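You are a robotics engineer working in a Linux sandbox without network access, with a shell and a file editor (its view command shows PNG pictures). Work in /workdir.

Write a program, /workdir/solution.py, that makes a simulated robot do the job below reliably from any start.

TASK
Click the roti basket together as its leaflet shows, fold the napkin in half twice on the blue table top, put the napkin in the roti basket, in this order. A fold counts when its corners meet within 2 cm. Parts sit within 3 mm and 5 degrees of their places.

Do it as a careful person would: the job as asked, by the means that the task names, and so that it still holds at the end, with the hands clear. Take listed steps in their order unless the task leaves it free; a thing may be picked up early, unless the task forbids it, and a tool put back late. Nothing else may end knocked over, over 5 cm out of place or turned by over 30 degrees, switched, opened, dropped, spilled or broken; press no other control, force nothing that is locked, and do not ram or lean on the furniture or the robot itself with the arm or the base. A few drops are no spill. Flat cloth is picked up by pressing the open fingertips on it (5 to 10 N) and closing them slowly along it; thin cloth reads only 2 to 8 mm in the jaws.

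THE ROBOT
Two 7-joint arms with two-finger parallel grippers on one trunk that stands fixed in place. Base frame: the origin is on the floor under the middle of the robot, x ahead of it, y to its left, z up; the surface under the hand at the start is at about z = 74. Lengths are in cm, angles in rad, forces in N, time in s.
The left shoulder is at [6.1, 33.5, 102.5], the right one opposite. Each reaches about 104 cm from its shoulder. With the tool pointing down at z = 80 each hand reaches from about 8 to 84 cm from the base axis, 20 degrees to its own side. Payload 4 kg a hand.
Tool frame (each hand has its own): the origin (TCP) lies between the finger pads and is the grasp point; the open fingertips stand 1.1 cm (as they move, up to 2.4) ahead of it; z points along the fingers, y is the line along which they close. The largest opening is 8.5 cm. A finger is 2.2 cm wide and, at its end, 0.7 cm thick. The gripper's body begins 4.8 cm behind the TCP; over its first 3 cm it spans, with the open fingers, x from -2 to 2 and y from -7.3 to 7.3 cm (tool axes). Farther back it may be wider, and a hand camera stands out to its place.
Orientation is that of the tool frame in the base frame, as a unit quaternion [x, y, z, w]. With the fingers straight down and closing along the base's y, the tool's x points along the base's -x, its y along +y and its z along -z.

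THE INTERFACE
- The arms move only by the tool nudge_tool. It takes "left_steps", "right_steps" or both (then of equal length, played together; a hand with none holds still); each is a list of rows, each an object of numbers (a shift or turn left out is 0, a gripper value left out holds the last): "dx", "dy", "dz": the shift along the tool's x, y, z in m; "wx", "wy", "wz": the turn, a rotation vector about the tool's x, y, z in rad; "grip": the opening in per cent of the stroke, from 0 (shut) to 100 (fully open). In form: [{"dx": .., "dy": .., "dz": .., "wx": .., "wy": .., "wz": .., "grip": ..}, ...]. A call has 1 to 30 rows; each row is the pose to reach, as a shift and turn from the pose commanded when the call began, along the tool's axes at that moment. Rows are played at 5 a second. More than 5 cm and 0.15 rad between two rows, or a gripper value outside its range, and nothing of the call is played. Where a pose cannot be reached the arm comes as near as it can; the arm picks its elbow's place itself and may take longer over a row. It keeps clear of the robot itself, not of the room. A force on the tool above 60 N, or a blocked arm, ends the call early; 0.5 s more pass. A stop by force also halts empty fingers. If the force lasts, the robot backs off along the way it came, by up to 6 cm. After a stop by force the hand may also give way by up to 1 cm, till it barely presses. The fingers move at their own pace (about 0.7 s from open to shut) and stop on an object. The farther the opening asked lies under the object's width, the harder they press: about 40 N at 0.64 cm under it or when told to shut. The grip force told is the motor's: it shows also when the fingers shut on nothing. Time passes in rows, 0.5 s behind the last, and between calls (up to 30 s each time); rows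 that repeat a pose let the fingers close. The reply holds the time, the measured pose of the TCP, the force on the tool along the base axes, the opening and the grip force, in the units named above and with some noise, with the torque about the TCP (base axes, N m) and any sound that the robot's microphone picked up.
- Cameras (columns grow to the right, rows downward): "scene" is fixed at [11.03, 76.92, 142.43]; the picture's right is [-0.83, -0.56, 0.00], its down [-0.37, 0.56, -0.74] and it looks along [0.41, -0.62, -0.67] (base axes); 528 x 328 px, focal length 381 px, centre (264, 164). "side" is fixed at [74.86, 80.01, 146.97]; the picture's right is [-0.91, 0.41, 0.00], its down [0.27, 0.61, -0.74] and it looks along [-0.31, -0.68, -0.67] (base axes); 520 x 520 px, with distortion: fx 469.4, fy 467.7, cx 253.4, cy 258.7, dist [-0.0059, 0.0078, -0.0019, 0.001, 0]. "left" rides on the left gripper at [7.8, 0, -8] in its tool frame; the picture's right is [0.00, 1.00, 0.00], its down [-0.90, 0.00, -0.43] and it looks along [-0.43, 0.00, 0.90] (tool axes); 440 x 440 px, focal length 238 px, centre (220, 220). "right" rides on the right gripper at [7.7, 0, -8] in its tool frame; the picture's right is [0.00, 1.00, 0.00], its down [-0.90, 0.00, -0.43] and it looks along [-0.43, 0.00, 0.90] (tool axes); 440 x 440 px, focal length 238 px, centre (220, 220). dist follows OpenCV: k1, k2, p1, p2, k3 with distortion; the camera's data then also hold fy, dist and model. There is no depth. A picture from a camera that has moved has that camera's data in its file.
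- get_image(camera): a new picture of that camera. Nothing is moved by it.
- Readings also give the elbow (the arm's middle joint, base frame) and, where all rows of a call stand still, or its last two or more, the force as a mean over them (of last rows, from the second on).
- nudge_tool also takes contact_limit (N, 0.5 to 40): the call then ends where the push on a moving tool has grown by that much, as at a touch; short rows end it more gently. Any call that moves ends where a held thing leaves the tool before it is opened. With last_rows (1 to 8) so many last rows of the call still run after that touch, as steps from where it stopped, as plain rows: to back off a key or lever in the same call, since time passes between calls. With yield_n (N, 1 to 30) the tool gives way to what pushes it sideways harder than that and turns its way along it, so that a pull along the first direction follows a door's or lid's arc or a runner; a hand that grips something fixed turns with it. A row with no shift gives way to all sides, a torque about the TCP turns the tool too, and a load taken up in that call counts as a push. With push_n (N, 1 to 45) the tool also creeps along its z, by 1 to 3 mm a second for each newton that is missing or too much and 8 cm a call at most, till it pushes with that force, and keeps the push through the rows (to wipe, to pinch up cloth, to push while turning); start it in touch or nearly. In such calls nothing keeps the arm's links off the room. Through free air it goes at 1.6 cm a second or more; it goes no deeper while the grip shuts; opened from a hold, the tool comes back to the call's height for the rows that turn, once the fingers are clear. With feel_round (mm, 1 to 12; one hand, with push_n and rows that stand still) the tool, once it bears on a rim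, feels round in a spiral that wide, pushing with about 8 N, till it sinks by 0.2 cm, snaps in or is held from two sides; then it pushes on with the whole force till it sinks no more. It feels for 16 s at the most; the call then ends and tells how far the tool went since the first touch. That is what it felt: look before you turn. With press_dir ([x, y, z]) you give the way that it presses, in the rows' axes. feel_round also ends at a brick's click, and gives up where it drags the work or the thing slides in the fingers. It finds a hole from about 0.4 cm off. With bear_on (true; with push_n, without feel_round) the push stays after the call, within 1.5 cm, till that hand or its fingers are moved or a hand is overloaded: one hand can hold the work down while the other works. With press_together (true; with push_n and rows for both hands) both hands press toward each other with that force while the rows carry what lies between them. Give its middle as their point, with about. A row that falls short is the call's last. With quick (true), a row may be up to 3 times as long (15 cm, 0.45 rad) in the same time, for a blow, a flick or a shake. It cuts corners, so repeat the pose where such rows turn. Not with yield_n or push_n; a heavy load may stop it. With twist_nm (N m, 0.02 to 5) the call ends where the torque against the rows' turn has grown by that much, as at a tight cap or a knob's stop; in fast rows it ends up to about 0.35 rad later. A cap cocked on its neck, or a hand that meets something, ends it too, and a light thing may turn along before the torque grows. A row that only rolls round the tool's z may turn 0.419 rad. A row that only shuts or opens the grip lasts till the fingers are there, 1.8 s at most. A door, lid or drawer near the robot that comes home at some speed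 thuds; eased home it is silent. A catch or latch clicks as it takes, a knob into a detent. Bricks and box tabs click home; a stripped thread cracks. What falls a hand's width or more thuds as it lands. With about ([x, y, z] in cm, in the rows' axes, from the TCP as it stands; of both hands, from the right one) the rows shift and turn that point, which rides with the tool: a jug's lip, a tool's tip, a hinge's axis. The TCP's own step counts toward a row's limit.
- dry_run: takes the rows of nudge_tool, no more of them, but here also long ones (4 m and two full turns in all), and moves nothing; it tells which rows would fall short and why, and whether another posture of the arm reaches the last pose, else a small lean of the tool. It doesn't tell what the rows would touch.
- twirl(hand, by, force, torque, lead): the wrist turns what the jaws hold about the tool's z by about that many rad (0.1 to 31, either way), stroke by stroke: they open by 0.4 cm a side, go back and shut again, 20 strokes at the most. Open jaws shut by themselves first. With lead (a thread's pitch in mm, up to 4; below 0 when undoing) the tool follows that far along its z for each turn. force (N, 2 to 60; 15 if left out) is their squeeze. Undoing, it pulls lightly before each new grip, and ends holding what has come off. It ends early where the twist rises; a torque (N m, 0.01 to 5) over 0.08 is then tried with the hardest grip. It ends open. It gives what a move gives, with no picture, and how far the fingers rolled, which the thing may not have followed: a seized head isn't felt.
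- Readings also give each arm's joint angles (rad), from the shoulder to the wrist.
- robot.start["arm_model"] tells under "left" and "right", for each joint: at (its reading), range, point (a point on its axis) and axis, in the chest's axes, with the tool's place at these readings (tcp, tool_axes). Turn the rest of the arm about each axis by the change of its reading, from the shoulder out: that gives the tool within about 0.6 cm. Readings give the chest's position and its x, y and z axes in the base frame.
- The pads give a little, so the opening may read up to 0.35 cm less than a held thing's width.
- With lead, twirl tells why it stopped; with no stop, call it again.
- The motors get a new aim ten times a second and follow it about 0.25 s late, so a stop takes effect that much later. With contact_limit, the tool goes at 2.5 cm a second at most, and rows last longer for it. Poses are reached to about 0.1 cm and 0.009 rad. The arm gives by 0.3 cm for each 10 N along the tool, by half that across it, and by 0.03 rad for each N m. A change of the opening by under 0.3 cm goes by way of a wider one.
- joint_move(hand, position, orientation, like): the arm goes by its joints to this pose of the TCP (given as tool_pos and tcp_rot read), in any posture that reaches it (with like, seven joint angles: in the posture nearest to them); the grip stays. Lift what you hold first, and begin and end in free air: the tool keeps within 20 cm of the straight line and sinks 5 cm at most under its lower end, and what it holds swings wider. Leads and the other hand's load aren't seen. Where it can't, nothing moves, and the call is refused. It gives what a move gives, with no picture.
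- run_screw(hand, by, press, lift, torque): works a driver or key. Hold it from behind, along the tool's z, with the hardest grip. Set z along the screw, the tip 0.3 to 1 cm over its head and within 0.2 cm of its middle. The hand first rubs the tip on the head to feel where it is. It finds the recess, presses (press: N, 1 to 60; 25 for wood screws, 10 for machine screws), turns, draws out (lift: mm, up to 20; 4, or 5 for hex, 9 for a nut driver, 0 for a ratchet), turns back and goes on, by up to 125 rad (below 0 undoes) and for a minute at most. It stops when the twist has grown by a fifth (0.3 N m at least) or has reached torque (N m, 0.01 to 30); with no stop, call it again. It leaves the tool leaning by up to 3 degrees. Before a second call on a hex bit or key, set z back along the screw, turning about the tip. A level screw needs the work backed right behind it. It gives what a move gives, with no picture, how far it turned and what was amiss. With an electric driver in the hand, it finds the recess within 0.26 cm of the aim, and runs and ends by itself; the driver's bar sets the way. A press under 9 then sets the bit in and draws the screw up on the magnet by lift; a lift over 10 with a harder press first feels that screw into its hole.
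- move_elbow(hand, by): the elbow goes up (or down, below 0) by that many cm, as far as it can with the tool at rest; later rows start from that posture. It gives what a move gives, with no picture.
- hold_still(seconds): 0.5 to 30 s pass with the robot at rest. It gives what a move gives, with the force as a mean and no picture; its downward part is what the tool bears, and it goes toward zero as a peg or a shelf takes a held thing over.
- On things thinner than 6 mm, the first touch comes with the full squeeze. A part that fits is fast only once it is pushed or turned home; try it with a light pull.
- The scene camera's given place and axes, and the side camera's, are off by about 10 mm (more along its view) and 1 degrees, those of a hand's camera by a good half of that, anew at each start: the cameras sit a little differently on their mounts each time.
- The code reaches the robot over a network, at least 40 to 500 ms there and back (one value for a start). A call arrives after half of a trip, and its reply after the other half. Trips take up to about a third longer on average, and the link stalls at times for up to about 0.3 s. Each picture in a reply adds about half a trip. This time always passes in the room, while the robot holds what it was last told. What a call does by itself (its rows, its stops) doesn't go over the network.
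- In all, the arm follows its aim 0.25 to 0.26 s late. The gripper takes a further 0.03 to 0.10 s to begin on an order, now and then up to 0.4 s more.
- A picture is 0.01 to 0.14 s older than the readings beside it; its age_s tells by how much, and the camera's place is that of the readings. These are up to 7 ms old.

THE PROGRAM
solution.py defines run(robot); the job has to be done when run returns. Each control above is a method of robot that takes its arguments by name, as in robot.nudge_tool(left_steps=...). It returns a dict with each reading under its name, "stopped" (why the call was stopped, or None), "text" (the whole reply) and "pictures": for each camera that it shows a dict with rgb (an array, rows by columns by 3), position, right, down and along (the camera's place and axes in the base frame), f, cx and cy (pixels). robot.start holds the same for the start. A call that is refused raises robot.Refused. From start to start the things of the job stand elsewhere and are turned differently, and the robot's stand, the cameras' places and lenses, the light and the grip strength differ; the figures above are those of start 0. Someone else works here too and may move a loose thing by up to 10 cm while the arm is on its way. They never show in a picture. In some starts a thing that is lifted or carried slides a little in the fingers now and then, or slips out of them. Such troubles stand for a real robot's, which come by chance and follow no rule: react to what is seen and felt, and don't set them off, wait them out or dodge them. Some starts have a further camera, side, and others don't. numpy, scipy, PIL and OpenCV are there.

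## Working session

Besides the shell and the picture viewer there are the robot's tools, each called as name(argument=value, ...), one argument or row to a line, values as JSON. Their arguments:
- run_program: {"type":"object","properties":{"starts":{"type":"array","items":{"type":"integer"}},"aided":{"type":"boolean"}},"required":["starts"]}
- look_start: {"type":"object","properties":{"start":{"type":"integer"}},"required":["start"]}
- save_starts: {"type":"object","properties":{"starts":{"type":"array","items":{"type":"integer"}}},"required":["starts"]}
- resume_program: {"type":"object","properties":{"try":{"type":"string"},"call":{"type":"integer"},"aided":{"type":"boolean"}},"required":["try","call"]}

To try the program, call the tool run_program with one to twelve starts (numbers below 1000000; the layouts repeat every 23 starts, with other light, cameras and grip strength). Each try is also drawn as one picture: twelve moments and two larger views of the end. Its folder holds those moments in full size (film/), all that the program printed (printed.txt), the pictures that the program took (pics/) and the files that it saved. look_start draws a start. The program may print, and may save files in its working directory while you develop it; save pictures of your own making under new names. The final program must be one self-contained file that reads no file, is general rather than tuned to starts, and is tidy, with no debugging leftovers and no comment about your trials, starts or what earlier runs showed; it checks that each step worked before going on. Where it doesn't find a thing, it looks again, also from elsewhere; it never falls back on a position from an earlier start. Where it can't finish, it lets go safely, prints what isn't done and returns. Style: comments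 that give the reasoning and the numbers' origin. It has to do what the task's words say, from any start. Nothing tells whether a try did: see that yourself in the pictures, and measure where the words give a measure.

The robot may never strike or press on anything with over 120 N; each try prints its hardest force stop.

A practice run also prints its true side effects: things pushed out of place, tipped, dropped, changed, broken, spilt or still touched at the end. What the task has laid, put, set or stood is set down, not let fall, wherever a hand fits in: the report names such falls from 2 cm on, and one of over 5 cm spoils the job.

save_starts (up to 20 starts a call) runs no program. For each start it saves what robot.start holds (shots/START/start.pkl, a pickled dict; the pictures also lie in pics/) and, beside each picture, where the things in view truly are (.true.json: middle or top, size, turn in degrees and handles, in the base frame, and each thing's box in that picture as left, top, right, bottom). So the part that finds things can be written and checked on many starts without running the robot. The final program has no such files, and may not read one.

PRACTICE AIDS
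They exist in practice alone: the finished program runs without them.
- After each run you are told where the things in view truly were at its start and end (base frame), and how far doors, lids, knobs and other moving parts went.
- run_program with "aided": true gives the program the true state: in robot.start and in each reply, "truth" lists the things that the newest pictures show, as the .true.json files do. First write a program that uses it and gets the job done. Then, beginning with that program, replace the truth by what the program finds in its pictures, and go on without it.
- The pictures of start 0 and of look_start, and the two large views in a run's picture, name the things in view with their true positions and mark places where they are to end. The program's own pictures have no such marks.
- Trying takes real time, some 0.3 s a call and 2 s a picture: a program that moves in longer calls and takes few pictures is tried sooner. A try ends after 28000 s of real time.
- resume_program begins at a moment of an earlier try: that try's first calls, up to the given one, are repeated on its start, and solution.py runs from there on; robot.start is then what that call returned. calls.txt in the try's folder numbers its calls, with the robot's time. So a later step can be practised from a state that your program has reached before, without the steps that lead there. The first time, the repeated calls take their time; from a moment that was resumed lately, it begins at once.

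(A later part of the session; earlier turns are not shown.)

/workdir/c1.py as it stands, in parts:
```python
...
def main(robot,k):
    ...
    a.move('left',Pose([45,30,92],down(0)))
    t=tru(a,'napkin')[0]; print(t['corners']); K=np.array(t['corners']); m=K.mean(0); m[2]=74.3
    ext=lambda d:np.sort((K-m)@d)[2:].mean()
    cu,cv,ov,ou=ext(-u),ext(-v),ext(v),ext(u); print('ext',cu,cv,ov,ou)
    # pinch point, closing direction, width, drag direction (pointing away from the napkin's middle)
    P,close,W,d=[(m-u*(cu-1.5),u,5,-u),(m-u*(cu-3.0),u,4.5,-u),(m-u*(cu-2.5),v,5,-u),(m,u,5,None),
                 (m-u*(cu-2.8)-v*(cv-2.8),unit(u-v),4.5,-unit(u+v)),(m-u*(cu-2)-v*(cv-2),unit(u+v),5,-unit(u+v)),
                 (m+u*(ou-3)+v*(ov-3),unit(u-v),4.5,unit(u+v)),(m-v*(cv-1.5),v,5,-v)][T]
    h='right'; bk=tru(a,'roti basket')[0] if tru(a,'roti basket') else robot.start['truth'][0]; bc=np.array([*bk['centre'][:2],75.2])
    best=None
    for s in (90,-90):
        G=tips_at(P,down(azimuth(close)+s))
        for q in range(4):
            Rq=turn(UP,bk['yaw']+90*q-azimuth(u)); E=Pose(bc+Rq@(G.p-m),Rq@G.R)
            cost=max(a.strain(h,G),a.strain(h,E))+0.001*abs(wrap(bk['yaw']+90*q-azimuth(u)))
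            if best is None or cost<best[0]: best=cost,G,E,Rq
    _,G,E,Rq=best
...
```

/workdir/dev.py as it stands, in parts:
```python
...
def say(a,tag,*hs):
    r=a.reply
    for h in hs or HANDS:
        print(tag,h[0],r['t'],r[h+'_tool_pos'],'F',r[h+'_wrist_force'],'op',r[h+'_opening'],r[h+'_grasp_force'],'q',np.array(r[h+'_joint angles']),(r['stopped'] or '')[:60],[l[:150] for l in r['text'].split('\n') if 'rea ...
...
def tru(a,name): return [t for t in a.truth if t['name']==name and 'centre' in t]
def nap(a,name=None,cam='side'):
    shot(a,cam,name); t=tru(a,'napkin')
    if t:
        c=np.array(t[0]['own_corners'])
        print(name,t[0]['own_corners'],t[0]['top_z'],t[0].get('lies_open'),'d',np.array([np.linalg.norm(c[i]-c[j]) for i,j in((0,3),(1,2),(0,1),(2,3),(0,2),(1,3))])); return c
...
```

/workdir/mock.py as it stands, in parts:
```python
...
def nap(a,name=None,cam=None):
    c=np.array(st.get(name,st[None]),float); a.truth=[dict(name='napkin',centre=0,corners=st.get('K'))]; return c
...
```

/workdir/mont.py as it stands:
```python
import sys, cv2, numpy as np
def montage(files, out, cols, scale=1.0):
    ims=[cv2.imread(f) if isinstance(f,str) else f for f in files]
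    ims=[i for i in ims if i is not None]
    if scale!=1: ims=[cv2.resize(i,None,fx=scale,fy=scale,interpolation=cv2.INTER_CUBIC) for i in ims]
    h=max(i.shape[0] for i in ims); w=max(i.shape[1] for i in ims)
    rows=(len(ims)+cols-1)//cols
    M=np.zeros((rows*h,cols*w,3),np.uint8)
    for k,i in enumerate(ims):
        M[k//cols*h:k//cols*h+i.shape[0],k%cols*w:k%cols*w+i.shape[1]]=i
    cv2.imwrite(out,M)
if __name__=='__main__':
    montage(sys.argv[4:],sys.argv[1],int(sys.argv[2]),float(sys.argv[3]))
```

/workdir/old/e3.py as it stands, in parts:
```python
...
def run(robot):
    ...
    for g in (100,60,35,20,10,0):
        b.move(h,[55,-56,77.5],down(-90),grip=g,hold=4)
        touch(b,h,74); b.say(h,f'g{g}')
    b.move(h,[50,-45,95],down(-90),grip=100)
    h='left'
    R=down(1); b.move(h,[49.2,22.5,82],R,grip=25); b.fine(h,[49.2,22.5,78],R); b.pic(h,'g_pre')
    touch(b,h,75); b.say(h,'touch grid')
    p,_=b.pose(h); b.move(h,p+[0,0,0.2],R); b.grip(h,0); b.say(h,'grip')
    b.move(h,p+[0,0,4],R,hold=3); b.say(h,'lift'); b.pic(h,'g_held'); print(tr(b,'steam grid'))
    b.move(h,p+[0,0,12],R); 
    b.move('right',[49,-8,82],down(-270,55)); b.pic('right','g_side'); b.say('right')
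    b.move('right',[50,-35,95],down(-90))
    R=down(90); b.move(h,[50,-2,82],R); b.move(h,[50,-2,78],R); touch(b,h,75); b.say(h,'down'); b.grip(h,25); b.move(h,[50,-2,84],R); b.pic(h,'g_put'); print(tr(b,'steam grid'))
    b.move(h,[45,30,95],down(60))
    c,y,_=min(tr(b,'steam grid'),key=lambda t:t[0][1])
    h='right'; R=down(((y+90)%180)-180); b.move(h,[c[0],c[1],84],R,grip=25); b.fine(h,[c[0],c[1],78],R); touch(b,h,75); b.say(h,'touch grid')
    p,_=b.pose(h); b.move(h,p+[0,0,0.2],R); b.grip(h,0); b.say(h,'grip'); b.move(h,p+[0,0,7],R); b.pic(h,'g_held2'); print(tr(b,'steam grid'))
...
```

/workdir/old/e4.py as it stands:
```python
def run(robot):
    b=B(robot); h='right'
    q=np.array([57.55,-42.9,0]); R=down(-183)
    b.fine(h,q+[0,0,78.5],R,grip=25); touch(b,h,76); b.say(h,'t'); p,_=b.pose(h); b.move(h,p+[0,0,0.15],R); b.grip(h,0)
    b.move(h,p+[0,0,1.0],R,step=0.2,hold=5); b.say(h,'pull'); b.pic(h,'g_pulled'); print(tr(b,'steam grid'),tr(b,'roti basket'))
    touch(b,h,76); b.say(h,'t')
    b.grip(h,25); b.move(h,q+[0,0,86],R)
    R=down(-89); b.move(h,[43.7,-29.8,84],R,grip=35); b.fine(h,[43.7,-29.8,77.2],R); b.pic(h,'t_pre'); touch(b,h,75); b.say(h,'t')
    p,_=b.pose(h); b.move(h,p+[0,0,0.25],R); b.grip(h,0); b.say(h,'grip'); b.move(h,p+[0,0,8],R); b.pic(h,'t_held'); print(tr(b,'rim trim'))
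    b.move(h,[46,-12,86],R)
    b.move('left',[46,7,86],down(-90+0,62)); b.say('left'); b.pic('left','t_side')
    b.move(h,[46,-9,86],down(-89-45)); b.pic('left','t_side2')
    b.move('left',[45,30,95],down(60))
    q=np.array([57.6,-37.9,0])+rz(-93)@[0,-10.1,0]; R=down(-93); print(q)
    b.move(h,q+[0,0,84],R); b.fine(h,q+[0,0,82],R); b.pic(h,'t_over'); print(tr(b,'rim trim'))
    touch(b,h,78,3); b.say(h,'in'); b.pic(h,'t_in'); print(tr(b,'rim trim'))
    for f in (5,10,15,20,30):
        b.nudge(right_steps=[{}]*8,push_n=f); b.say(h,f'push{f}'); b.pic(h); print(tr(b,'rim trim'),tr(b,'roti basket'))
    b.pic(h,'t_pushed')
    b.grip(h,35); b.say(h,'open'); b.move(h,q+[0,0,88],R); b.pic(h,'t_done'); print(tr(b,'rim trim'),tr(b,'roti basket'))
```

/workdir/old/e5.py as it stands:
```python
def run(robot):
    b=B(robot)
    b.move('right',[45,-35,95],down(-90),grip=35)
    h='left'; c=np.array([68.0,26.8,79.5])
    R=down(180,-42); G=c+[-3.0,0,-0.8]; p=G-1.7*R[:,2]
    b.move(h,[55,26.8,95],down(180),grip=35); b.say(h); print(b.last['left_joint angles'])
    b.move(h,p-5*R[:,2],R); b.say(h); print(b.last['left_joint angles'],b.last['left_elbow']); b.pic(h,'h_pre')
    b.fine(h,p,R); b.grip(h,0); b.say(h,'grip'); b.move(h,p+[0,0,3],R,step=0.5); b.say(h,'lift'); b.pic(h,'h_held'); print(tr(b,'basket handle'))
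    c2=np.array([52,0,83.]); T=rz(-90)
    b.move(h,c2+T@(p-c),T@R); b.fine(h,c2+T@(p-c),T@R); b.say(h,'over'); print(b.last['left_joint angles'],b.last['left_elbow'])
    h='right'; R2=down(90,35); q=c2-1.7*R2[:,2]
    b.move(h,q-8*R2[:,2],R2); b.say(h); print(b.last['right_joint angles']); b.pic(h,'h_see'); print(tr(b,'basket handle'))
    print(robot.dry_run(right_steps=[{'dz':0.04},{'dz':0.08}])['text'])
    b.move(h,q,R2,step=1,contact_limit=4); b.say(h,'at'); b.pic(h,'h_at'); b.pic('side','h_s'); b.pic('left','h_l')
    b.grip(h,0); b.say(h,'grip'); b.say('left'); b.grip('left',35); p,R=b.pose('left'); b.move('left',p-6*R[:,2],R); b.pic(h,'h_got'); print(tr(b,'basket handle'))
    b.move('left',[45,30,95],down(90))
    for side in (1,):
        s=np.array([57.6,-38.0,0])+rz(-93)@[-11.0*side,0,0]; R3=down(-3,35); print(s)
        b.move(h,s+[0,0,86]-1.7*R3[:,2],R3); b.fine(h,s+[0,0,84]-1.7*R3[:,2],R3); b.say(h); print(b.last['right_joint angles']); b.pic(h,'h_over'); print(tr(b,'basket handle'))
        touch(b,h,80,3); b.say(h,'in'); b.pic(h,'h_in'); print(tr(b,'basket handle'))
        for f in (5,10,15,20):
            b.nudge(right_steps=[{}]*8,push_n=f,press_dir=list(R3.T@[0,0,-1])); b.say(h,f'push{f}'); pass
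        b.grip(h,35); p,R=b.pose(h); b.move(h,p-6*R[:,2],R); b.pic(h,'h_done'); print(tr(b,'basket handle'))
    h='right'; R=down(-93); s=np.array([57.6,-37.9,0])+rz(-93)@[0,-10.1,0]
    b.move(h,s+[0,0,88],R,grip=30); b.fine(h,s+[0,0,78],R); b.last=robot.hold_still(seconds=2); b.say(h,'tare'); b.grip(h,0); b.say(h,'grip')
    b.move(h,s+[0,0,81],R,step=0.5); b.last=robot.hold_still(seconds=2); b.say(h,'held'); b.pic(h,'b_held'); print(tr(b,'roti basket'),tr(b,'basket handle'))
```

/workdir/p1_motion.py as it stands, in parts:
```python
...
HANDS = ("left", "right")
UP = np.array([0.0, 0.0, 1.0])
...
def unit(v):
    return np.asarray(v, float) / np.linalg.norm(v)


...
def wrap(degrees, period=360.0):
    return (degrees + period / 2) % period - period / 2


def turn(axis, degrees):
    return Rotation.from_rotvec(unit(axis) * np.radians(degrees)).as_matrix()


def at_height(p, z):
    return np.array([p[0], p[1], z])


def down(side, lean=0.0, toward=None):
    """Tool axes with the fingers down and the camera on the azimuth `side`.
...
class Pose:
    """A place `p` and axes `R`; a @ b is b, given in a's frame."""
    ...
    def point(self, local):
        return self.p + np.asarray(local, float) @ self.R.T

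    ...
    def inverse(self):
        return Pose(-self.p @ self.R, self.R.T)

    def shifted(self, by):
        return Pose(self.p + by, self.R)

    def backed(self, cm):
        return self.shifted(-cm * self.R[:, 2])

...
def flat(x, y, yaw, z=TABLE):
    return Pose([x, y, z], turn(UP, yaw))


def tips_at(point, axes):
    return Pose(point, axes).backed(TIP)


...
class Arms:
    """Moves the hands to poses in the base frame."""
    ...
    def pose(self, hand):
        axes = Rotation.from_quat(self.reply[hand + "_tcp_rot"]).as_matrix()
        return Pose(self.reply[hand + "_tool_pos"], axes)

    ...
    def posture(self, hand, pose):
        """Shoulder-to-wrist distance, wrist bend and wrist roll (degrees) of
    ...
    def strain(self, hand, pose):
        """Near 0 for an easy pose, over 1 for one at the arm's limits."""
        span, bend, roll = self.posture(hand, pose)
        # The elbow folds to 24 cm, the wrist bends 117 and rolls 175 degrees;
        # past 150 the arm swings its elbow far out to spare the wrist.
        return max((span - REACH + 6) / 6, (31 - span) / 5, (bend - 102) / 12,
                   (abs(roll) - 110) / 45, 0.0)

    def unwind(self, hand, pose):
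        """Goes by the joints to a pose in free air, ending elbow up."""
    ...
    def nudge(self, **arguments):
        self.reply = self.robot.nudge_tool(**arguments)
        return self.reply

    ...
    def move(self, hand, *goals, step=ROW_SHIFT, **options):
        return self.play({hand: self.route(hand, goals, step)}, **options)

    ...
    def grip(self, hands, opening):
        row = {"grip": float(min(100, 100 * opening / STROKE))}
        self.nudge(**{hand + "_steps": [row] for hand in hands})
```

View /workdir/v/a.png

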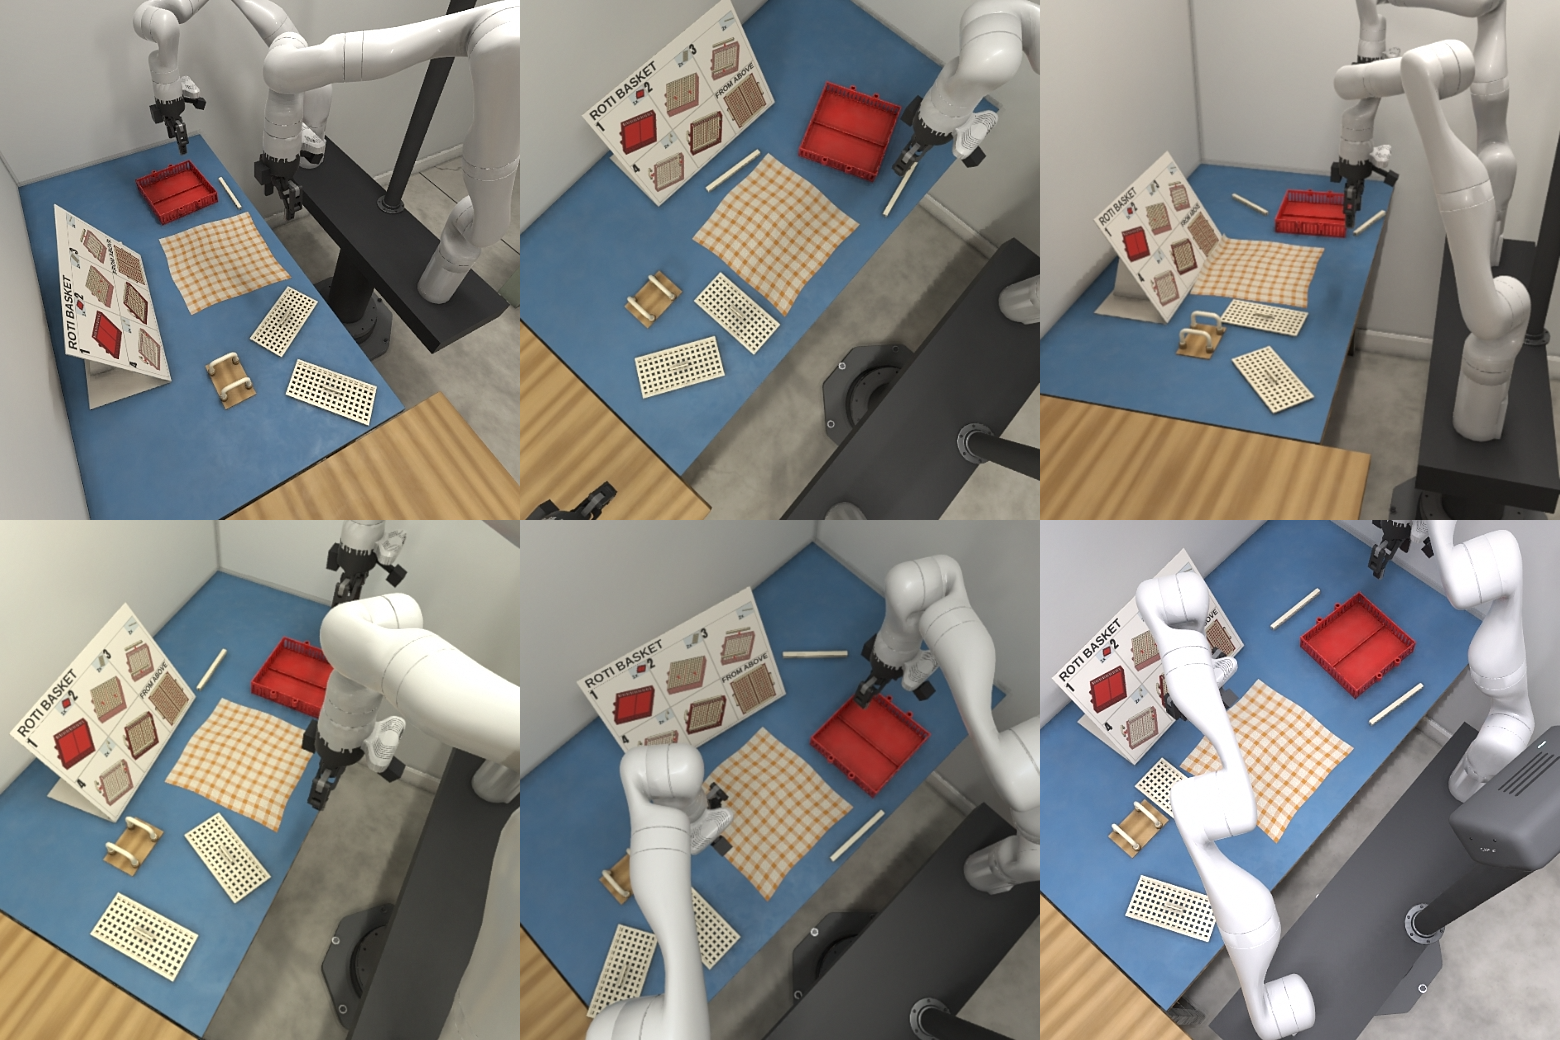

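```bash
cd /workdir && cat mock.py; grep -h "snap" runs/007_start0/printed.txt runs/010_start0/printed.txt | cut -c1-400 | head -4; python - <<'E'
import pickle
d=pickle.load(open('runs/010_start0/h_in.pkl','rb')); print(d['last']['text']); print(list(d['last'])); print({k:v for k,v in d['pic'].items() if k!='rgb'})
d=pickle.load(open('runs/007_start0/t_in.pkl','rb')); print(d['last']['text'][-600:])
E
cat runs/006_start0/printed.txt | cut -c1-250 | head -30; python mont.py v/a.png 4 0.9 runs/010_start0/h_{pre,held,see,over,in,done}.png runs/010_start0/b_held.png runs/004_start0/hand1.png
```

```text
"""Plays solution.py against a fake robot that only moves, and reports the worst strain."""
import pickle,sys,os,numpy as np
from scipy.spatial.transform import Rotation as Rot
src=open('solution.py').read(); G={}; exec(src,G)
class R:
    def __init__(s,n):
        s.start=pickle.load(open(f'shots/{n}/start.pkl','rb')); s.r=dict(s.start); s.r.update(stopped=None,text=''); s.a=G['Arms'](s); s.n=0; s.worst={}
    def chk(s,h,P):
        st=s.a.strain(h,P)
        if st>s.worst.get((s.n,h),(0.75,))[0]: s.worst[s.n,h]=(round(st,2),P.p,np.array(s.a.posture(h,P)))
    def put(s,h,P): s.r[h+'_tool_pos']=P.p.tolist(); s.r[h+'_tcp_rot']=Rot.from_matrix(P.R).as_quat().tolist(); q=list(s.r[h+'_joint angles']); q[6]=np.radians(s.a.posture(h,P)[2])*s.a.roll_sign[h]; s.r[h+'_joint angles']=q
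    def nudge_tool(s,**k):
        s.n+=1; s.a.reply=s.r
        for h in('left','right'):
            if h+'_steps' in k:
                P0=s.a.pose(h); assert len(k[h+'_steps'])<=30,'rows'; Q=P0
                for row in k[h+'_steps']:
                    P=P0@G['Pose']([100*row.get(x,0) for x in('dx','dy','dz')],Rot.from_rotvec([row.get(x,0) for x in('wx','wy','wz')]).as_matrix()); s.chk(h,P)
                    assert np.linalg.norm(P.p-Q.p)<5 and Rot.from_matrix(Q.R.T@P.R).magnitude()<0.15,'step'; Q=P
                s.put(h,P)
        return dict(s.r)
    def joint_move(s,hand,position,orientation,like):
        s.n+=1; P=G['Pose'](position,Rot.from_quat(orientation).as_matrix()); s.chk(hand,P); s.put(hand,P); return dict(s.r)
r=R(int(sys.argv[1])); st=eval(sys.argv[3])
def nap(a,name=None,cam=None):
    c=np.array(st.get(name,st[None]),float); a.truth=[dict(name='napkin',centre=0,corners=st.get('K'))]; return c
G['nap']=nap; G['say']=lambda *a:None; G['shot']=lambda *a:None
G['main'](r,int(sys.argv[2]))
for k,v in r.worst.items(): print(k,*v)
push10 179.6 [47.46, -37.5, 80.34] [0.726, 0.688, 0.001, 0.001] F [-1.9, 0.1, 8.5] T [0.04, 0.17, -0.01] op 1.18 39.7 j7 1.154  ['heard: snap']
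push5 174.5 [57.19, -27.07, 83.64] [0.027, 0.953, -0.009, 0.301] F [-1.2, 0.5, 3.8] T [-0.07, -0.01, 0.04] op 1.0 39.9 j7 -2.44  ['heard: snap']
t: 171.4
left_tool_pos: [45.23, 29.91, 95.13]
left_tcp_rot: [-0.706, 0.708, 0.001, -0.004]
left_wrist_force: [0.1, -0.1, 0.2]
left_wrist_torque: [-0.01, 0.0, -0.02]
left_opening: 2.99
left_grasp_force: 0.1
left_joint angles: [-0.705, 0.597, -1.197, 1.787, 0.593, 1.187, 0.899]
left_elbow: [22.94, 48.49, 137.46]
right_tool_pos: [57.11, -27.08, 84.64]
right_tcp_rot: [0.027, 0.954, -0.008, 0.298]
right_wrist_force: [0.3, 0.4, 0.4]
right_wrist_torque: [0.01, -0.01, 0.01]
right_opening: 1.0
right_grasp_force: 39.7
right_joint angles: [0.059, 0.545, -0.188, 2.183, -0.939, -0.295, -2.4]
right_elbow: [27.55, -32.31, 138.6]
right joints allow a turn about the tool's z of: [1.047, -6.283]
chest position: [0.0, 0.0, 102.49]
chest axes: [[1.0, 0.0, 0.0], [0.0, 1.0, 0.0], [0.0, 0.0, 1.0]]
stopped in row 6 (right hand): the force on the tool changed by as much as was asked; the commanded pose now lies on the row's line, as far along as the tool got
['stopped', 'text', 't', 'left_tool_pos', 'left_tcp_rot', 'left_wrist_force', 'left_wrist_torque', 'left_opening', 'left_grasp_force', 'left_joint angles', 'left_elbow', 'right_tool_pos', 'right_tcp_rot', 'right_wrist_force', 'right_wrist_torque', 'right_opening', 'right_grasp_force', 'right_joint angles', 'right_elbow', "right joints allow a turn about the tool's z of", 'chest position', 'chest axes', 'stopped in row 6 (right hand)', 'truth']
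{'position': array([ 46.32, -26.37,  86.89]), 'right': array([5.690e-02, 9.984e-01, 7.000e-04]), 'down': array([ 0.4956, -0.0288,  0.8681]), 'along': array([ 0.8667, -0.049 , -0.4964]), 'f': 237.6, 'cx': 220.0, 'cy': 220.0, 'age_s': 0.034}
1.2]
right_tcp_rot: [0.725, 0.689, 0.003, 0.003]
right_wrist_force: [0.7, 0.2, 1.2]
right_wrist_torque: [0.01, -0.01, 0.0]
right_opening: 1.18
right_grasp_force: 40.0
right_joint angles: [-0.471, 0.651, -0.524, 1.927, 0.499, 0.686, 1.164]
right_elbow: [28.26, -44.85, 135.95]
right joints allow a turn about the tool's z of: [5.76, -2.443]
chest position: [0.0, 0.0, 102.49]
chest axes: [[1.0, 0.0, 0.0], [0.0, 1.0, 0.0], [0.0, 0.0, 1.0]]
stopped in row 5 (right hand): the force on the tool changed by as much as was asked; the commanded pose now lies on the row's line, as far along as the tool got
g100 8.7 [54.89, -56.01, 75.08] [0.705, 0.71, -0.001, 0.003] F [0.7, -0.2, 0.9] T [0.01, 0.07, 0.0] op 8.53 0.2 j7 1.56 stopped in row 13 (right hand): the force on the tool changed by as much as was asked; the commanded pose now lies on the row's li
g60 13.1 [55.02, -55.97, 76.06] [0.708, 0.707, 0.0, 0.0] F [0.6, -0.1, -0.1] T [0.01, -0.01, -0.03] op 5.13 0.2 j7 1.567 stopped in row 8 (right hand): the force on the tool changed by as much as was asked; the commanded pose now lies on the row's li
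g35 17.3 [55.07, -55.99, 76.35] [0.707, 0.707, 0.0, 0.0] F [0.1, -0.4, 0.3] T [-0.04, 0.02, -0.02] op 3.01 0.1 j7 1.571 stopped in row 7 (right hand): the force on the tool changed by as much as was asked; the commanded pose now lies on the row's lin
g20 21.3 [54.98, -56.0, 76.42] [0.708, 0.707, 0.0, 0.0] F [0.0, -0.3, 0.2] T [0.03, -0.01, 0.0] op 1.73 0.0 j7 1.573 stopped in row 6 (right hand): the force on the tool changed by as much as was asked; the commanded pose now lies on the row's line, 
g10 25.5 [54.92, -55.99, 76.42] [0.707, 0.707, 0.0, 0.0] F [-0.2, -0.1, -0.3] T [0.04, 0.01, 0.0] op 0.85 0.0 j7 1.574 stopped in row 7 (right hand): the force on the tool changed by as much as was asked; the commanded pose now lies on the row's line
g0 29.7 [55.04, -56.03, 76.41] [0.707, 0.707, 0.0, 0.0] F [-0.4, 0.2, 0.9] T [0.0, -0.03, -0.02] op 0.02 32.4 j7 1.574 stopped in row 7 (right hand): the force on the tool changed by as much as was asked; the commanded pose now lies on the row's line
touch grid 39.4 [49.18, 22.38, 77.2] [-0.009, 1.0, -0.001, 0.002] F [-0.1, 0.0, 0.4] T [-0.01, 0.0, 0.0] op 2.11 0.0 j7 2.494 stopped in row 6 (left hand): the force on the tool changed by as much as was asked; the commanded pose now lies on the row'
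grip 42.3 [49.23, 22.41, 77.38] [-0.009, 1.0, 0.0, -0.001] F [0.3, 0.2, 0.8] T [0.02, -0.03, 0.0] op 0.4 36.0 j7 2.499 None []
lift 44.1 [49.11, 22.2, 81.08] [-0.009, 1.0, 0.0, -0.001] F [0.1, -0.6, -0.4] T [-0.01, 0.03, -0.01] op 0.4 36.1 j7 2.522 None []
[([49.1, 22.2, 78.6], 91.0, 0), ([48.7, 42.1, 74.8], 159.0, 0)]
 53.1 [48.87, -7.91, 82.14] [0.627, -0.627, -0.328, -0.325] F [0.7, 0.2, -0.7] T [-0.01, 0.0, 0.01] op 8.48 0.1 j7 -0.593 None []
down 66.7 [50.13, -2.13, 77.46] [-0.706, 0.708, 0.0, -0.001] F [0.2, 0.6, 0.7] T [-0.06, 0.0, 0.01] op 0.4 36.0 j7 0.876 stopped in row 4 (left hand): the force on the tool changed by as much as was asked; the commanded pose now lies on the row's lin
[([50.1, -2.1, 74.9], -180.0, 0), ([48.7, 42.1, 74.8], 159.0, 0)]
touch grid 80.0 [50.11, -2.15, 77.25] [0.708, 0.706, 0.001, 0.0] F [-0.5, -0.7, 0.8] T [-0.02, 0.0, -0.03] op 2.1 0.2 j7 0.552 stopped in row 5 (right hand): the force on the tool changed by as much as was asked; the commanded pose now lies on the ro
grip 82.7 [50.11, -2.15, 77.48] [0.708, 0.706, 0.001, 0.0] F [0.0, 0.4, -0.1] T [0.0, 0.04, 0.01] op 0.4 35.7 j7 0.553 None []
[([50.1, -2.0, 81.7], -180.0, 0), ([48.7, 42.1, 74.8], 159.0, 0)]
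[([57.3, -42.8, 79.9], 87.0, 1), ([48.7, 42.1, 74.8], 159.0, 0)] [ 57.34093702 -42.8432162    0.        ]
in 96.1 [57.25, -42.82, 77.82] [1.0, -0.023, 0.0, 0.001] F [0.3, 0.1, -0.2] T [-0.02, 0.0, -0.01] op 0.4 35.5 j7 0.016 stopped in row 20 (right hand): the force on the tool changed by as much as was asked; the commanded pose now lies on the row's lin
[([57.3, -42.8, 75.3], 87.0, 0), ([48.7, 42.1, 74.8], 159.0, 0)]
push5 99.2 [57.26, -42.88, 77.78] [1.0, -0.023, -0.001, 0.0] F [0.1, 0.7, 4.1] T [0.01, -0.1, 0.03] op 0.4 35.7 j7 0.019 None []
push10 101.8 [57.28, -42.88, 77.78] [1.0, -0.023, -0.002, 0.001] F [-1.3, 0.5, 11.1] T [0.02, 0.37, -0.01] op 0.4 35.9 j7 0.017 None []
push15 104.3 [57.34, -42.87, 77.77] [1.0, -0.023, -0.002, 0.001] F [-3.0, -0.2, 15.5] T [-0.01, 0.34, 0.02] op 0.4 35.5 j7 0.017 None []
push20 106.8 [57.39, -42.88, 77.79] [1.0, -0.023, -0.002, 0.002] F [-3.2, -1.1, 18.8] T [-0.02, 0.04, 0.01] op 0.4 35.7 j7 0.017 None []
push30 109.3 [57.45, -42.89, 77.77] [1.0, -0.023, 0.0, 0.002] F [-7.8, 0.8, 31.6] T [0.04, 0.13, 0.01] op 0.4 36.0 j7 0.017 None []
[([57.5, -42.9, 75.2], 87.0, 0), ([48.7, 42.1, 74.8], 159.0, 0)] [([57.6, -37.9, 76.2], -93.0, 0)]
pull 111.8 [57.48, -42.9, 77.77] [1.0, -0.023, 0.001, 0.001] F [2.0, 0.5, 12.7] T [0.03, 0.25, 0.02] op 0.4 35.9 j7 0.019 None []
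[([57.6, -42.9, 75.2], 87.0, 0), ([48.7, 42.1, 74.8], 159.0, 0)] [([57.6, -37.9, 76.2], -93.0, 0)]
in 113.5 [57.48, -42.9, 77.78] [1.0, -0.023, 0.0, 0.0] F [-0.1, 0.6, 0.0] T [0.0, -0.02, -0.05] op 0.4 36.1 j7 0.019 stopped in row 1 (right hand): the force on the tool changed by as much as was asked; the commanded pose now lies on the row's line, 
```

View /workdir/v/a.png

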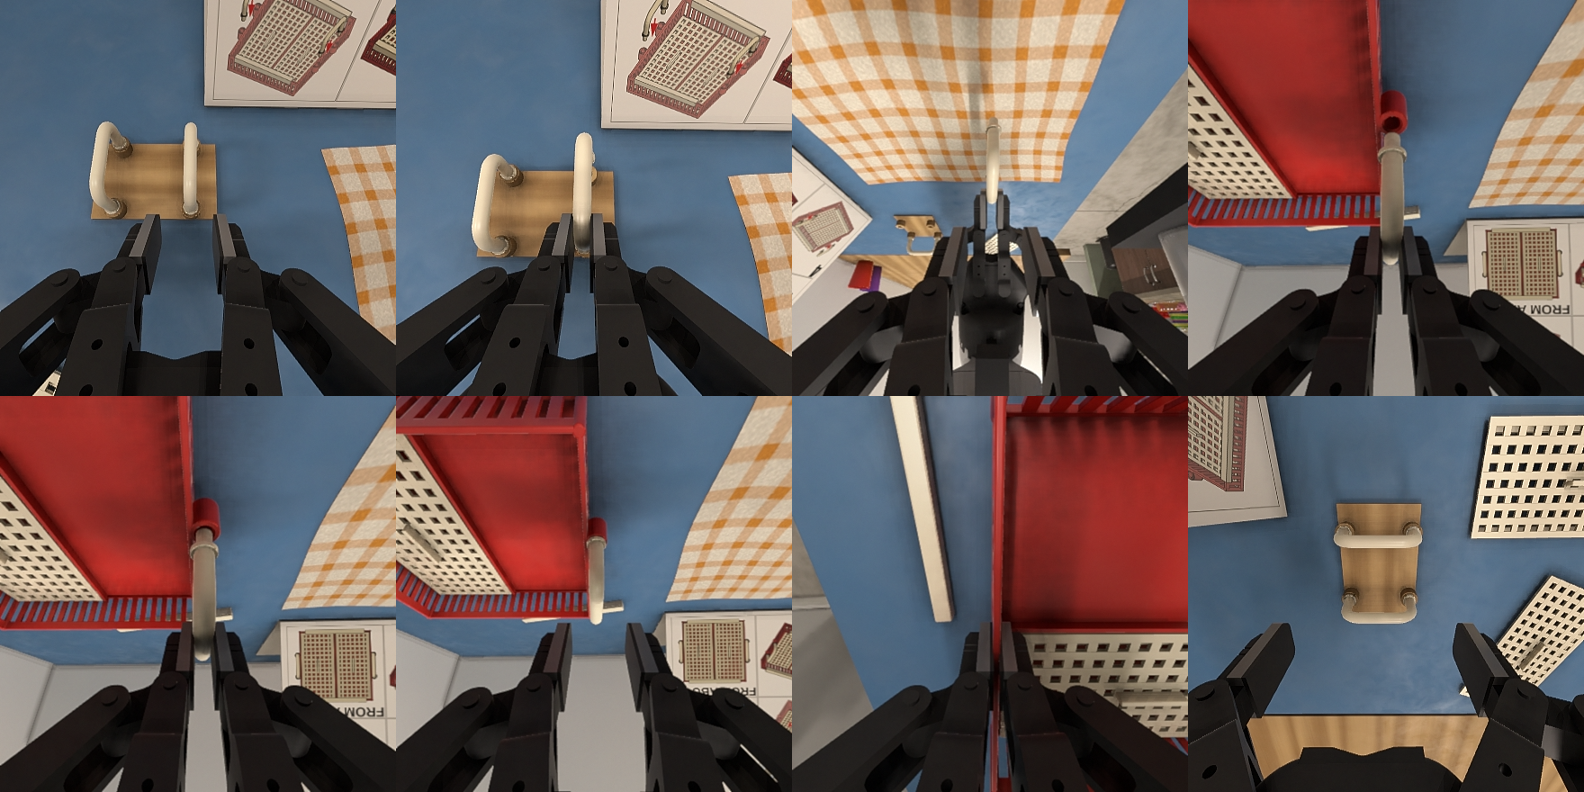

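```bash
cd /workdir
cat > a1.py <<'E'
import itertools
class Kind:
    def __init__(s,**k): s.__dict__.update(k)
GRID=Kind(name='steam grid',size=(19.5,9.5),rest=0.8,tips=0.2,width=0.4,gape=2.4,entry=4.1,carry=81.8,pitches=(0,-12,12),rolls=(0,),seats=[flat(s*5.0,0,90,1.2) for s in(-1,1)])
TRIM=Kind(name='rim trim',size=(17,1.2),rest=1.3,tips=-1.05,width=1.2,gape=2.8,entry=0.85,carry=81.5,pitches=(0,-10,10,20,30),rolls=(0,-10,10,-20,20),seats=[flat(0,s*10.1,0,4.95) for s in(-1,1)])
HANDLE=Kind(name='basket handle',size=(7.8,1.4),rest=5.5,tips=-1.2,width=1.0,gape=3.0,entry=1.1,carry=88.5,pitches=(0,-15,15),rolls=(0,),seats=[flat(s*11.0,0,90,8.3) for s in(-1,1)])
BASKET=Kind(name='roti basket',size=(23.4,20.8))
PARK={'left':Pose([38,46,96],down(60)),'right':Pose([38,-40,96],down(-20))}
def tpose(t):
    n=t['name']; x,y,z=t['centre']
    dy,dz={'steam grid':(90,-0.05),'rim trim':(0,0.65),'basket handle':(90,2.25),'roti basket':(0,-2.25)}[n]
    return flat(x,y,t['yaw']+dy,z+dz)
def corners(pose,size,m=0): return pose.point([[a*(size[0]/2+m),b*(size[1]/2+m),0] for a,b in((1,1),(-1,1),(-1,-1),(1,-1))])[:,:2].astype(np.float32)
def overlap(a,b): return cv2.intersectConvexConvex(a,b)[0]
class Job:
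    def __init__(s,robot,k):
        s.a=Arms(robot); s.k=k; s.n=0; s.a.truth=robot.start['truth']; s.all={}
    def look(s,h,tag):
        s.n+=1; shot(s.a,h,f'{s.n:02d}_{tag}_{h[0]}')
    def find(s,kind,near):
        T=[tpose(t) for t in tru(s.a,kind.name)]
        if not T: print('NOT IN TRUTH',kind.name); return near
        P=min(T,key=lambda p:np.linalg.norm(p.p-near.p))
        if np.linalg.norm(P.p-near.p)>12: print('FAR',kind.name); return near
        if abs(wrap(P.yaw-near.yaw))>90: P=P@flat(0,0,180,0)
        return P
    def survey(s):
        a=s.a; seen=[]
        for h,sg in(('left',1),('right',-1)):
            a.unwind(h,Pose([40,sg*28,112],down(0,25)))
        for h in HANDS: s.look(h,'survey'); seen+=a.truth
        for c in('scene','side'):
            try: shot(a,c); seen+=a.truth
            except Exception: pass
        D={(t['name'],tuple(t['centre'][:2])):t for t in seen if 'centre' in t}
        s.things={k.name:[tpose(t) for (n,_),t in D.items() if n==k.name] for k in(GRID,TRIM,HANDLE,BASKET)}
        s.nap=np.array([t for t in seen if t['name']=='napkin'][0]['own_corners']); s.E=[t for t in seen if t['name']=='blue table top'][0]['top'][0]-34
        N=s.nap.mean(0)
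        for h,sg in(('left',1),('right',-1)):
            o=HANDS[1-HANDS.index(h)]; a.move(o,PARK[o])
            aim=at_height(N,74)+[-3,sg*4,0]
            for side,lean,dist in((0,25,36),(-sg*90,25,24),(-sg*30,35,22),(sg*20,0,22),(sg*90,0,24)):
                R=down(side,lean); look=R@[-0.43,0,0.90]; P=Pose(aim-look*dist-R@[7.7,0,-8],R)
                P=min((P.shifted([0,sg*d,0]) for d in(0,3,6,9,12)),key=lambda p:max(a.strain(h,p),0.8))
                a.move(h,P); say(a,'cal',h); s.look(h,'cal')
        a.move('right',PARK['right'])
    def cost(s,h,poses):
        a=s.a; st=max(a.strain(h,p) for p in poses); rolls=[a.posture(h,p)[2] for p in poses]
        return st**2+10*max(0,st-0.85)+np.ptp(rolls)/600
    def station(s):
        obst=[corners(p,k.size) for k in(GRID,TRIM,HANDLE) for p in s.things[k.name]]; best=[]
        for x in np.arange(max(s.E+13,42),s.E+21,2):
            for y in np.arange(-10,9,1.0):
                B=flat(x,y,0); c=sum(overlap(corners(B,BASKET.size,m),o)>0 for o in obst for m in(0.5,1.5,2.5))
                best.append((c+s.a.strain('left',tips_at(B.point([11,0,7]),down(-90)))+s.a.strain('right',tips_at(B.point([0,10,4]),down(0)))+abs(y-1)/50+abs(x-48)/50,B))
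        return min(best,key=lambda b:b[0])[1]
    def carry_basket(s,goal,holds):
        a=s.a; h='right'; B=s.basket; opts=[]
        for (hold,flip,lean,f) in itertools.product(holds,(0,180),(0,12,-12),(0,180)):
            g=hold@tips_at([0,0,0],down(flip,lean)); G=goal@flat(0,0,f,0)
            opts.append((s.cost(h,[B@g,G@g])+abs(lean)/40,g,G))
        c,g,G=min(opts,key=lambda o:o[0]); print('basket plan',c,(B@g).p,(B@g).yaw,(G@g).p,(G@g).yaw)
        R=(B@g).R; a.move(h,Pose(at_height(B.p,91)+R[:,0]*-1,R),grip=8.5); s.look(h,'blook'); B=s.find(BASKET,B)
        P=B@g; a.move(h,P.shifted(8*UP),grip=3.2); s.look(h,'bpre'); a.move(h,P.shifted(4*UP)); ok=a.move(h,P,step=0.5,contact_limit=5); a.grip([h],0); say(a,f'bgrip {ok}',h)
        a.move(h,P.shifted(2.6*UP),step=0.5); s.look(h,'bheld'); say(a,'bheld',h); print(tru(a,'roti basket')[:1])
        Q=G@g; a.move(h,Q.shifted(2.6*UP),step=2.5); s.look(h,'bover'); say(a,'bover',h); print(tru(a,'roti basket')[:1])
        ok=a.move(h,Q.shifted(0.1*UP),step=0.3,contact_limit=6); say(a,f'bdown {ok}',h); a.grip([h],3.2); a.move(h,Q.shifted(8*UP),step=2)
        a.move(h,Pose(at_height(G.p,93),Q.R),grip=8.5); s.look(h,'bdone'); s.basket=s.find(BASKET,G); print('basket',s.basket.p,s.basket.yaw,'goal',G.p,G.yaw,tru(a,'roti basket')[:1],tru(a,'napkin')[:1])
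    def plan(s,kind,P,seats):
        opts=[]
        for h,side,pitch,roll,seat,f in itertools.product(HANDS,(0,180),kind.pitches,kind.rolls,seats,(0,180)):
            g=tips_at([0,0,kind.tips+1.1*abs(np.sin(np.radians(pitch)))*(kind is not HANDLE)],down(side,pitch)); S=seat@flat(0,0,f,0)
            pick=P@Pose([0,0,-kind.rest],turn([1,0,0],roll))@flat(0,0,0,kind.rest)@g
            opts.append((s.cost(h,[pick,pick.shifted(4*UP),s.basket@S@g,(s.basket@S@g).shifted(5*UP)])+abs(pitch)/40+abs(roll)/25,h,g,roll,seat,S))
        return min(opts,key=lambda o:o[0])
    def fit(s,kind,P,seats):
        a=s.a; c,h,g,roll,seat,S=s.plan(kind,P,seats); o=HANDS[1-HANDS.index(h)]; tag=kind.name.split()[-1]
        print('==',tag,h,'cost',round(c,2),'roll',roll,'g',g.R[:,2],g.yaw,'at',P.p,P.yaw,'seat',(s.basket@S).p,(s.basket@S@g).yaw)
        if np.linalg.norm(a.pose(o).p-PARK[o].p)>3: a.move(o,PARK[o])
        grasp=lambda P:P@Pose([0,0,-kind.rest],turn([1,0,0],roll))@flat(0,0,0,kind.rest)@g
        G=grasp(P); a.move(h,G.backed(8 if kind is not HANDLE else 6),grip=8.5); say(a,'look',h); s.look(h,tag+'look'); P2=s.find(kind,P)
        if np.linalg.norm(P2.p-P.p)>0.5: print('MOVED',P.p,P2.p,P2.yaw)
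        P=P2; G=grasp(P); a.move(h,G.backed(4),grip=kind.gape); a.move(h,G.backed(2.2)); s.look(h,tag+'pre')
        ok=a.move(h,G,step=0.3,contact_limit=3); say(a,f'down {ok} {G.p}',h)
        if roll: a.grip([h],1.7); a.move(h,G,step=0.2,contact_limit=2)
        if not ok or roll: a.move(h,a.pose(h).shifted(0.1*UP))
        a.grip([h],0); say(a,'grip',h); G=a.pose(h)
        away=np.zeros(3)
        if kind is GRID and overlap(corners(P,kind.size,0.5),s.nap[:,:2].astype(np.float32))>0: away=4*unit(at_height(P.p-s.nap.mean(0),0)*[0,1,0])
        a.move(h,G.shifted(2*UP),G.shifted(2*UP+away),step=0.5); say(a,'lift',h)
        up=G.shifted(away+(kind.carry-P.p[2])*UP); T=s.basket@S; H=(T@g).shifted((kind.carry-T.p[2])*UP)
        via=[up]
        if kind is TRIM and up.p[0]>H.p[0]+14: via=[G.shifted([-3,0,3]),Pose([H.p[0]+12,up.p[1],up.p[2]],up.R)]
        ok=a.move(h,*via,H,step=3.5); say(a,f'hover {ok}',h); s.look(h,tag+'hov')
        for it in range(2):
            part=s.find(kind,a.pose(h)@g.inverse()); s.basket=s.find(BASKET,s.basket); T=s.basket@S
            print('  part',part.p,part.yaw,[t['tilt'] for t in tru(a,kind.name)],'seat',T.p,T.yaw,'inhand',(a.pose(h).inverse()@part).p-g.inverse().p)
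            Q=T@part.inverse()@a.pose(h)
            if it==0: a.move(h,Q.shifted((kind.entry+0.7)*UP),step=2); s.look(h,tag+'low')
        off=[(0,0),(0,0),(0.15,0),(0,0.15),(0.3,0),(0,0.3)][s.k%6] if s.k>=6 else (0,0)
        Q=Q.shifted(T.R@[*off,0]); a.move(h,Q.shifted((kind.entry+0.5)*UP))
        ok=a.move(h,Q,step=0.3,contact_limit=3); say(a,f'touch {ok} off {off} above {a.pose(h).p[2]-Q.p[2]:.2f}',h)
        pd=(-UP@Q.R).tolist()
        for F in(8,14):
            a.nudge(**{h+'_steps':[{}]*8},push_n=F,press_dir=pd); d=a.pose(h).p[2]-Q.p[2]; say(a,f'push{F} above {d:.2f}',h)
            if d<0.25: break
        if d>0.3:
            a.nudge(**{h+'_steps':[{}]*3},push_n=12,press_dir=pd,feel_round=4); d=a.pose(h).p[2]-Q.p[2]; say(a,f'feel above {d:.2f}',h); print(a.reply['text'].split('\n')[-1])
        s.look(h,tag+'in'); a.grip([h],kind.gape); a.move(h,a.pose(h).shifted(4*UP),step=2); a.move(h,Pose(at_height(0.5*(T.p+s.basket.p),91),Q.R),grip=8.5); s.look(h,tag+'done')
        part=s.find(kind,T); s.basket=s.find(BASKET,s.basket); e=(s.basket@S).inverse()@part
        print('RES',tag,off,'err',e.p,round(e.yaw,1),[t['tilt'] for t in tru(a,kind.name)],'basket',s.basket.p,s.basket.yaw)
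        seats.remove(seat)
def main(robot,k):
    j=Job(robot,int(os.getcwd().split('start')[-1])%12); j.survey(); j.basket=j.things['roti basket'][0]
    St=j.station(); print('station',St.p,{n:len(v) for n,v in j.things.items()})
    j.carry_basket(St,[flat(0,0,w,0)@flat(0,10.1,0,1.7) for w in(0,90,180,270)])
    for kind in(GRID,TRIM,HANDLE):
        seats=list(kind.seats)
        for P in sorted(j.things[kind.name],key=lambda p:abs(p.p[1]) if kind is not TRIM else -p.p[0]): j.fit(kind,P,seats)
    a=j.a; a.move('left',PARK['left']); hy=min(p.p[1] for p in j.things['basket handle'])
    O=np.array([max(39,j.E+6.5),min(8,hy-19),74]); yb=min(O[1]-34,j.nap[:,1].min()-13.5)
    holds=[flat(0,0,w,0)@flat(0,10.1,0,2.2) for w in(0,180)] if j.k%2 else [flat(0,0,w,0)@flat(s*6.5,10.1,0,2.0) for w in(90,270) for s in(-1,1)]
    j.carry_basket(flat(O[0]+0.34*(O[1]-yb),yb,-7),holds)
    print([ (t['name'],t['centre'],t['yaw'],t['tilt']) for t in a.truth if 'tilt' in t]); a.move('right',PARK['right'])
E
cat p1_motion.py dev.py a1.py > solution.py
cat > mocka.py <<'E'
"""assembly dry run against a fake robot"""
import pickle,sys,os,json,glob,io,contextlib,numpy as np
src=open('mock.py').read().split("r=R(int")[0]; exec(src)
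for n in map(int,sys.argv[1:]):
    r=R(n); T=[t for f in glob.glob(f'shots/{n}/pics/*.true.json') for t in json.load(open(f))['things']]; r.start['truth']=T
    def shot(a,c,name=None): a.truth=T
    G['shot']=shot; G['say']=lambda *a:None; G['Job'].find=lambda s,k,near:near
    G['os']=type('o',(),{'getcwd':staticmethod(lambda:f'start{n}')})
    b=io.StringIO()
    with contextlib.redirect_stdout(b): G['main'](r,0)
    print('#####',n,r.n); print('\n'.join(l[:150] for l in b.getvalue().split('\n') if l.startswith(('==','station','basket plan'))))
    for k,v in r.worst.items():
        if v[0]>0.9: print('   STRAIN',k,*v)
E
python mocka.py 0 1 7 13
```

```text
##### 0 129
station [49.  1. 74.] {'steam grid': 2, 'rim trim': 2, 'basket handle': 2, 'roti basket': 1}
basket plan 0.07100330994368384 [ 67.69 -38.43  78.07] -92.99999999999999 [49.   11.1  78.12] 0.0
== grid left cost 0.11 roll 0 g [ 0.  0. -1.] 180.0 at [49.2  22.5  74.75] -179.0 seat [44.   1.  75.2] -90.00000000000003
== grid left cost 0.19 roll 0 g [ 0.  0. -1.] 0.0 at [48.7  42.1  74.75] -111.00000000000004 seat [54.   1.  75.2] -90.00000000000003
== trim right cost 0.44 roll 0 g [ 0.  0. -1.] 0.0 at [ 74.8  -32.1   75.25] -77.0 seat [49.   11.1  78.95] 0.0
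== trim right cost 0.11 roll 0 g [ 0.  0. -1.] 0.0 at [ 43.7  -29.8   75.25] -89.00000000000001 seat [49.   -9.1  78.95] 0.0
== handle left cost 0.08 roll 0 g [ 0.  0. -1.] 0.0 at [68.   26.8  79.45] 0.0 seat [38.   1.  82.3] -90.00000000000003
== handle left cost 0.1 roll 0 g [ 0.  0. -1.] 0.0 at [68.   33.8  79.45] 0.0 seat [60.   1.  82.3] -90.00000000000003
basket plan 0.043553882817505045 [59.1  -5.5  78.42] 89.99999999999999 [ 65.09 -39.18  78.42] 82.99999999999997
   STRAIN (7, 'left') 1.53 [50.82  4.34 85.47] [ 39.65   7.8  179.01]
   STRAIN (8, 'left') 1.28 [50.29  4.26 85.15] [  37.89    3.33 -167.75]
   STRAIN (14, 'right') 1.1 [ 49.49 -21.19  84.68] [  29.61   19.87 -159.36]
##### 1 126
station [ 49. -10.  74.] {'steam grid': 2, 'rim trim': 2, 'basket handle': 2, 'roti basket': 1}
basket plan 0.062052619626475666 [ 65.78 -44.8   78.07] -86.0 [49.    0.1  78.12] 0.0
== grid left cost 0.11 roll 0 g [ 0.  0. -1.] 0.0 at [56.5   8.5  74.75] -4.0 seat [ 44.  -10.   75.2] -90.00000000000003
== grid left cost 0.01 roll 0 g [ 0.  0. -1.] 0.0 at [48.8  29.5  74.75] -46.0 seat [ 54.  -10.   75.2] -90.00000000000003
== trim right cost 0.43 roll 0 g [-0.17  0.   -0.98] 180.0 at [ 77.6  -49.4   75.25] 145.0 seat [ 49.   -20.1   78.95] -1.4033418597069752e-14
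== trim right cost 0.09 roll 0 g [ 0.  0. -1.] 0.0 at [ 38.9  -45.9   75.25] -111.00000000000001 seat [49.    0.1  78.95] 0.0
== handle left cost 0.09 roll 0 g [ 0.  0. -1.] 0.0 at [68.   16.8  79.45] 0.0 seat [ 38.  -10.   82.3] -90.00000000000003
== handle left cost 0.5 roll 0 g [ 0.26  0.   -0.97] 0.0 at [68.   23.8  79.45] 0.0 seat [ 60.  -10.   82.3] -90.00000000000003
basket plan 0.049282089167757774 [49.    0.1  78.62] 0.0 [ 57.33 -32.18  78.62] -7.0
##### 7 128
station [49.  0. 74.] {'steam grid': 2, 'rim trim': 2, 'basket handle': 2, 'roti basket': 1}
basket plan 0.060884786664248146 [ 66.06 -36.92  78.07] -85.0 [49.   10.1  78.12] 0.0
== grid left cost 0.16 roll 0 g [ 0.  0. -1.] 0.0 at [48.1  22.2  74.75] 29.999999999999996 seat [44.   0.  75.2] -90.00000000000003
== grid left cost 0.01 roll 0 g [ 0.  0. -1.] 180.0 at [48.1  43.8  74.75] 131.0 seat [54.   0.  75.2] -90.00000000000003
== trim right cost 0.88 roll 0 g [ 0.5   0.   -0.87] 0.0 at [ 87.3  -27.1   75.25] -19.999999999999996 seat [49.   10.1  78.95] 0.0
== trim right cost 0.11 roll 0 g [ 0.  0. -1.] 0.0 at [ 39.8  -30.    75.25] -91.0 seat [ 49.   -10.1   78.95] 0.0
== handle left cost 0.08 roll 0 g [ 0.  0. -1.] 0.0 at [68.   26.8  79.45] 0.0 seat [38.   0.  82.3] -90.00000000000003
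== handle left cost 0.1 roll 0 g [ 0.  0. -1.] 0.0 at [68.   33.8  79.45] 0.0 seat [60.   0.  82.3] -90.00000000000003
basket plan 0.04780441703736409 [49.   10.1  78.62] 0.0 [ 58.18 -24.68  78.62] -7.0
   STRAIN (7, 'left') 1.51 [47.34  1.59 85.36] [ 37.83   2.31 178.07]
   STRAIN (8, 'left') 1.01 [46.19  1.41 84.68] [  34.73   12.95 -155.67]
   STRAIN (14, 'right') 1.2 [ 46.19 -23.91  84.68] [  26.2    23.99 -164.22]
##### 13 129
station [54. -9. 74.] {'steam grid': 2, 'rim trim': 2, 'basket handle': 2, 'roti basket': 1}
basket plan 0.07886180767234206 [ 61.6  -53.3   78.07] -7.0167092985348775e-15 [64.1  -9.   78.12] 89.99999999999999
== grid left cost 0.07 roll 0 g [ 0.  0. -1.] 180.0 at [53.5  12.7  74.75] 155.0 seat [49.  -9.  75.2] -90.00000000000003
== grid left cost 0.27 roll 0 g [ 0.  0. -1.] 0.0 at [59.5  35.1  74.75] 2.0 seat [59.  -9.  75.2] -90.00000000000003
== trim right cost 1.06 roll 20 g [ 0.  0. -1.] 0.0 at [ 85.9  -35.1   75.25] -85.0 seat [54.    1.1  78.95] 0.0
== trim right cost 0.08 roll 0 g [ 0.  0. -1.] 0.0 at [ 44.2  -43.7   75.25] -81.0 seat [ 54.   -19.1   78.95] 0.0
== handle left cost 0.51 roll 0 g [ 0.26  0.   -0.97] 0.0 at [73.   16.8  79.45] 0.0 seat [43.  -9.  82.3] -90.00000000000003
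== handle left cost 0.85 roll 0 g [ 0.26  0.   -0.97] 0.0 at [73.   23.8  79.45] 0.0 seat [65.  -9.  82.3] -90.00000000000003
basket plan 0.04483258740749416 [54.    1.1  78.62] 0.0 [ 62.09 -31.48  78.62] -7.0
```

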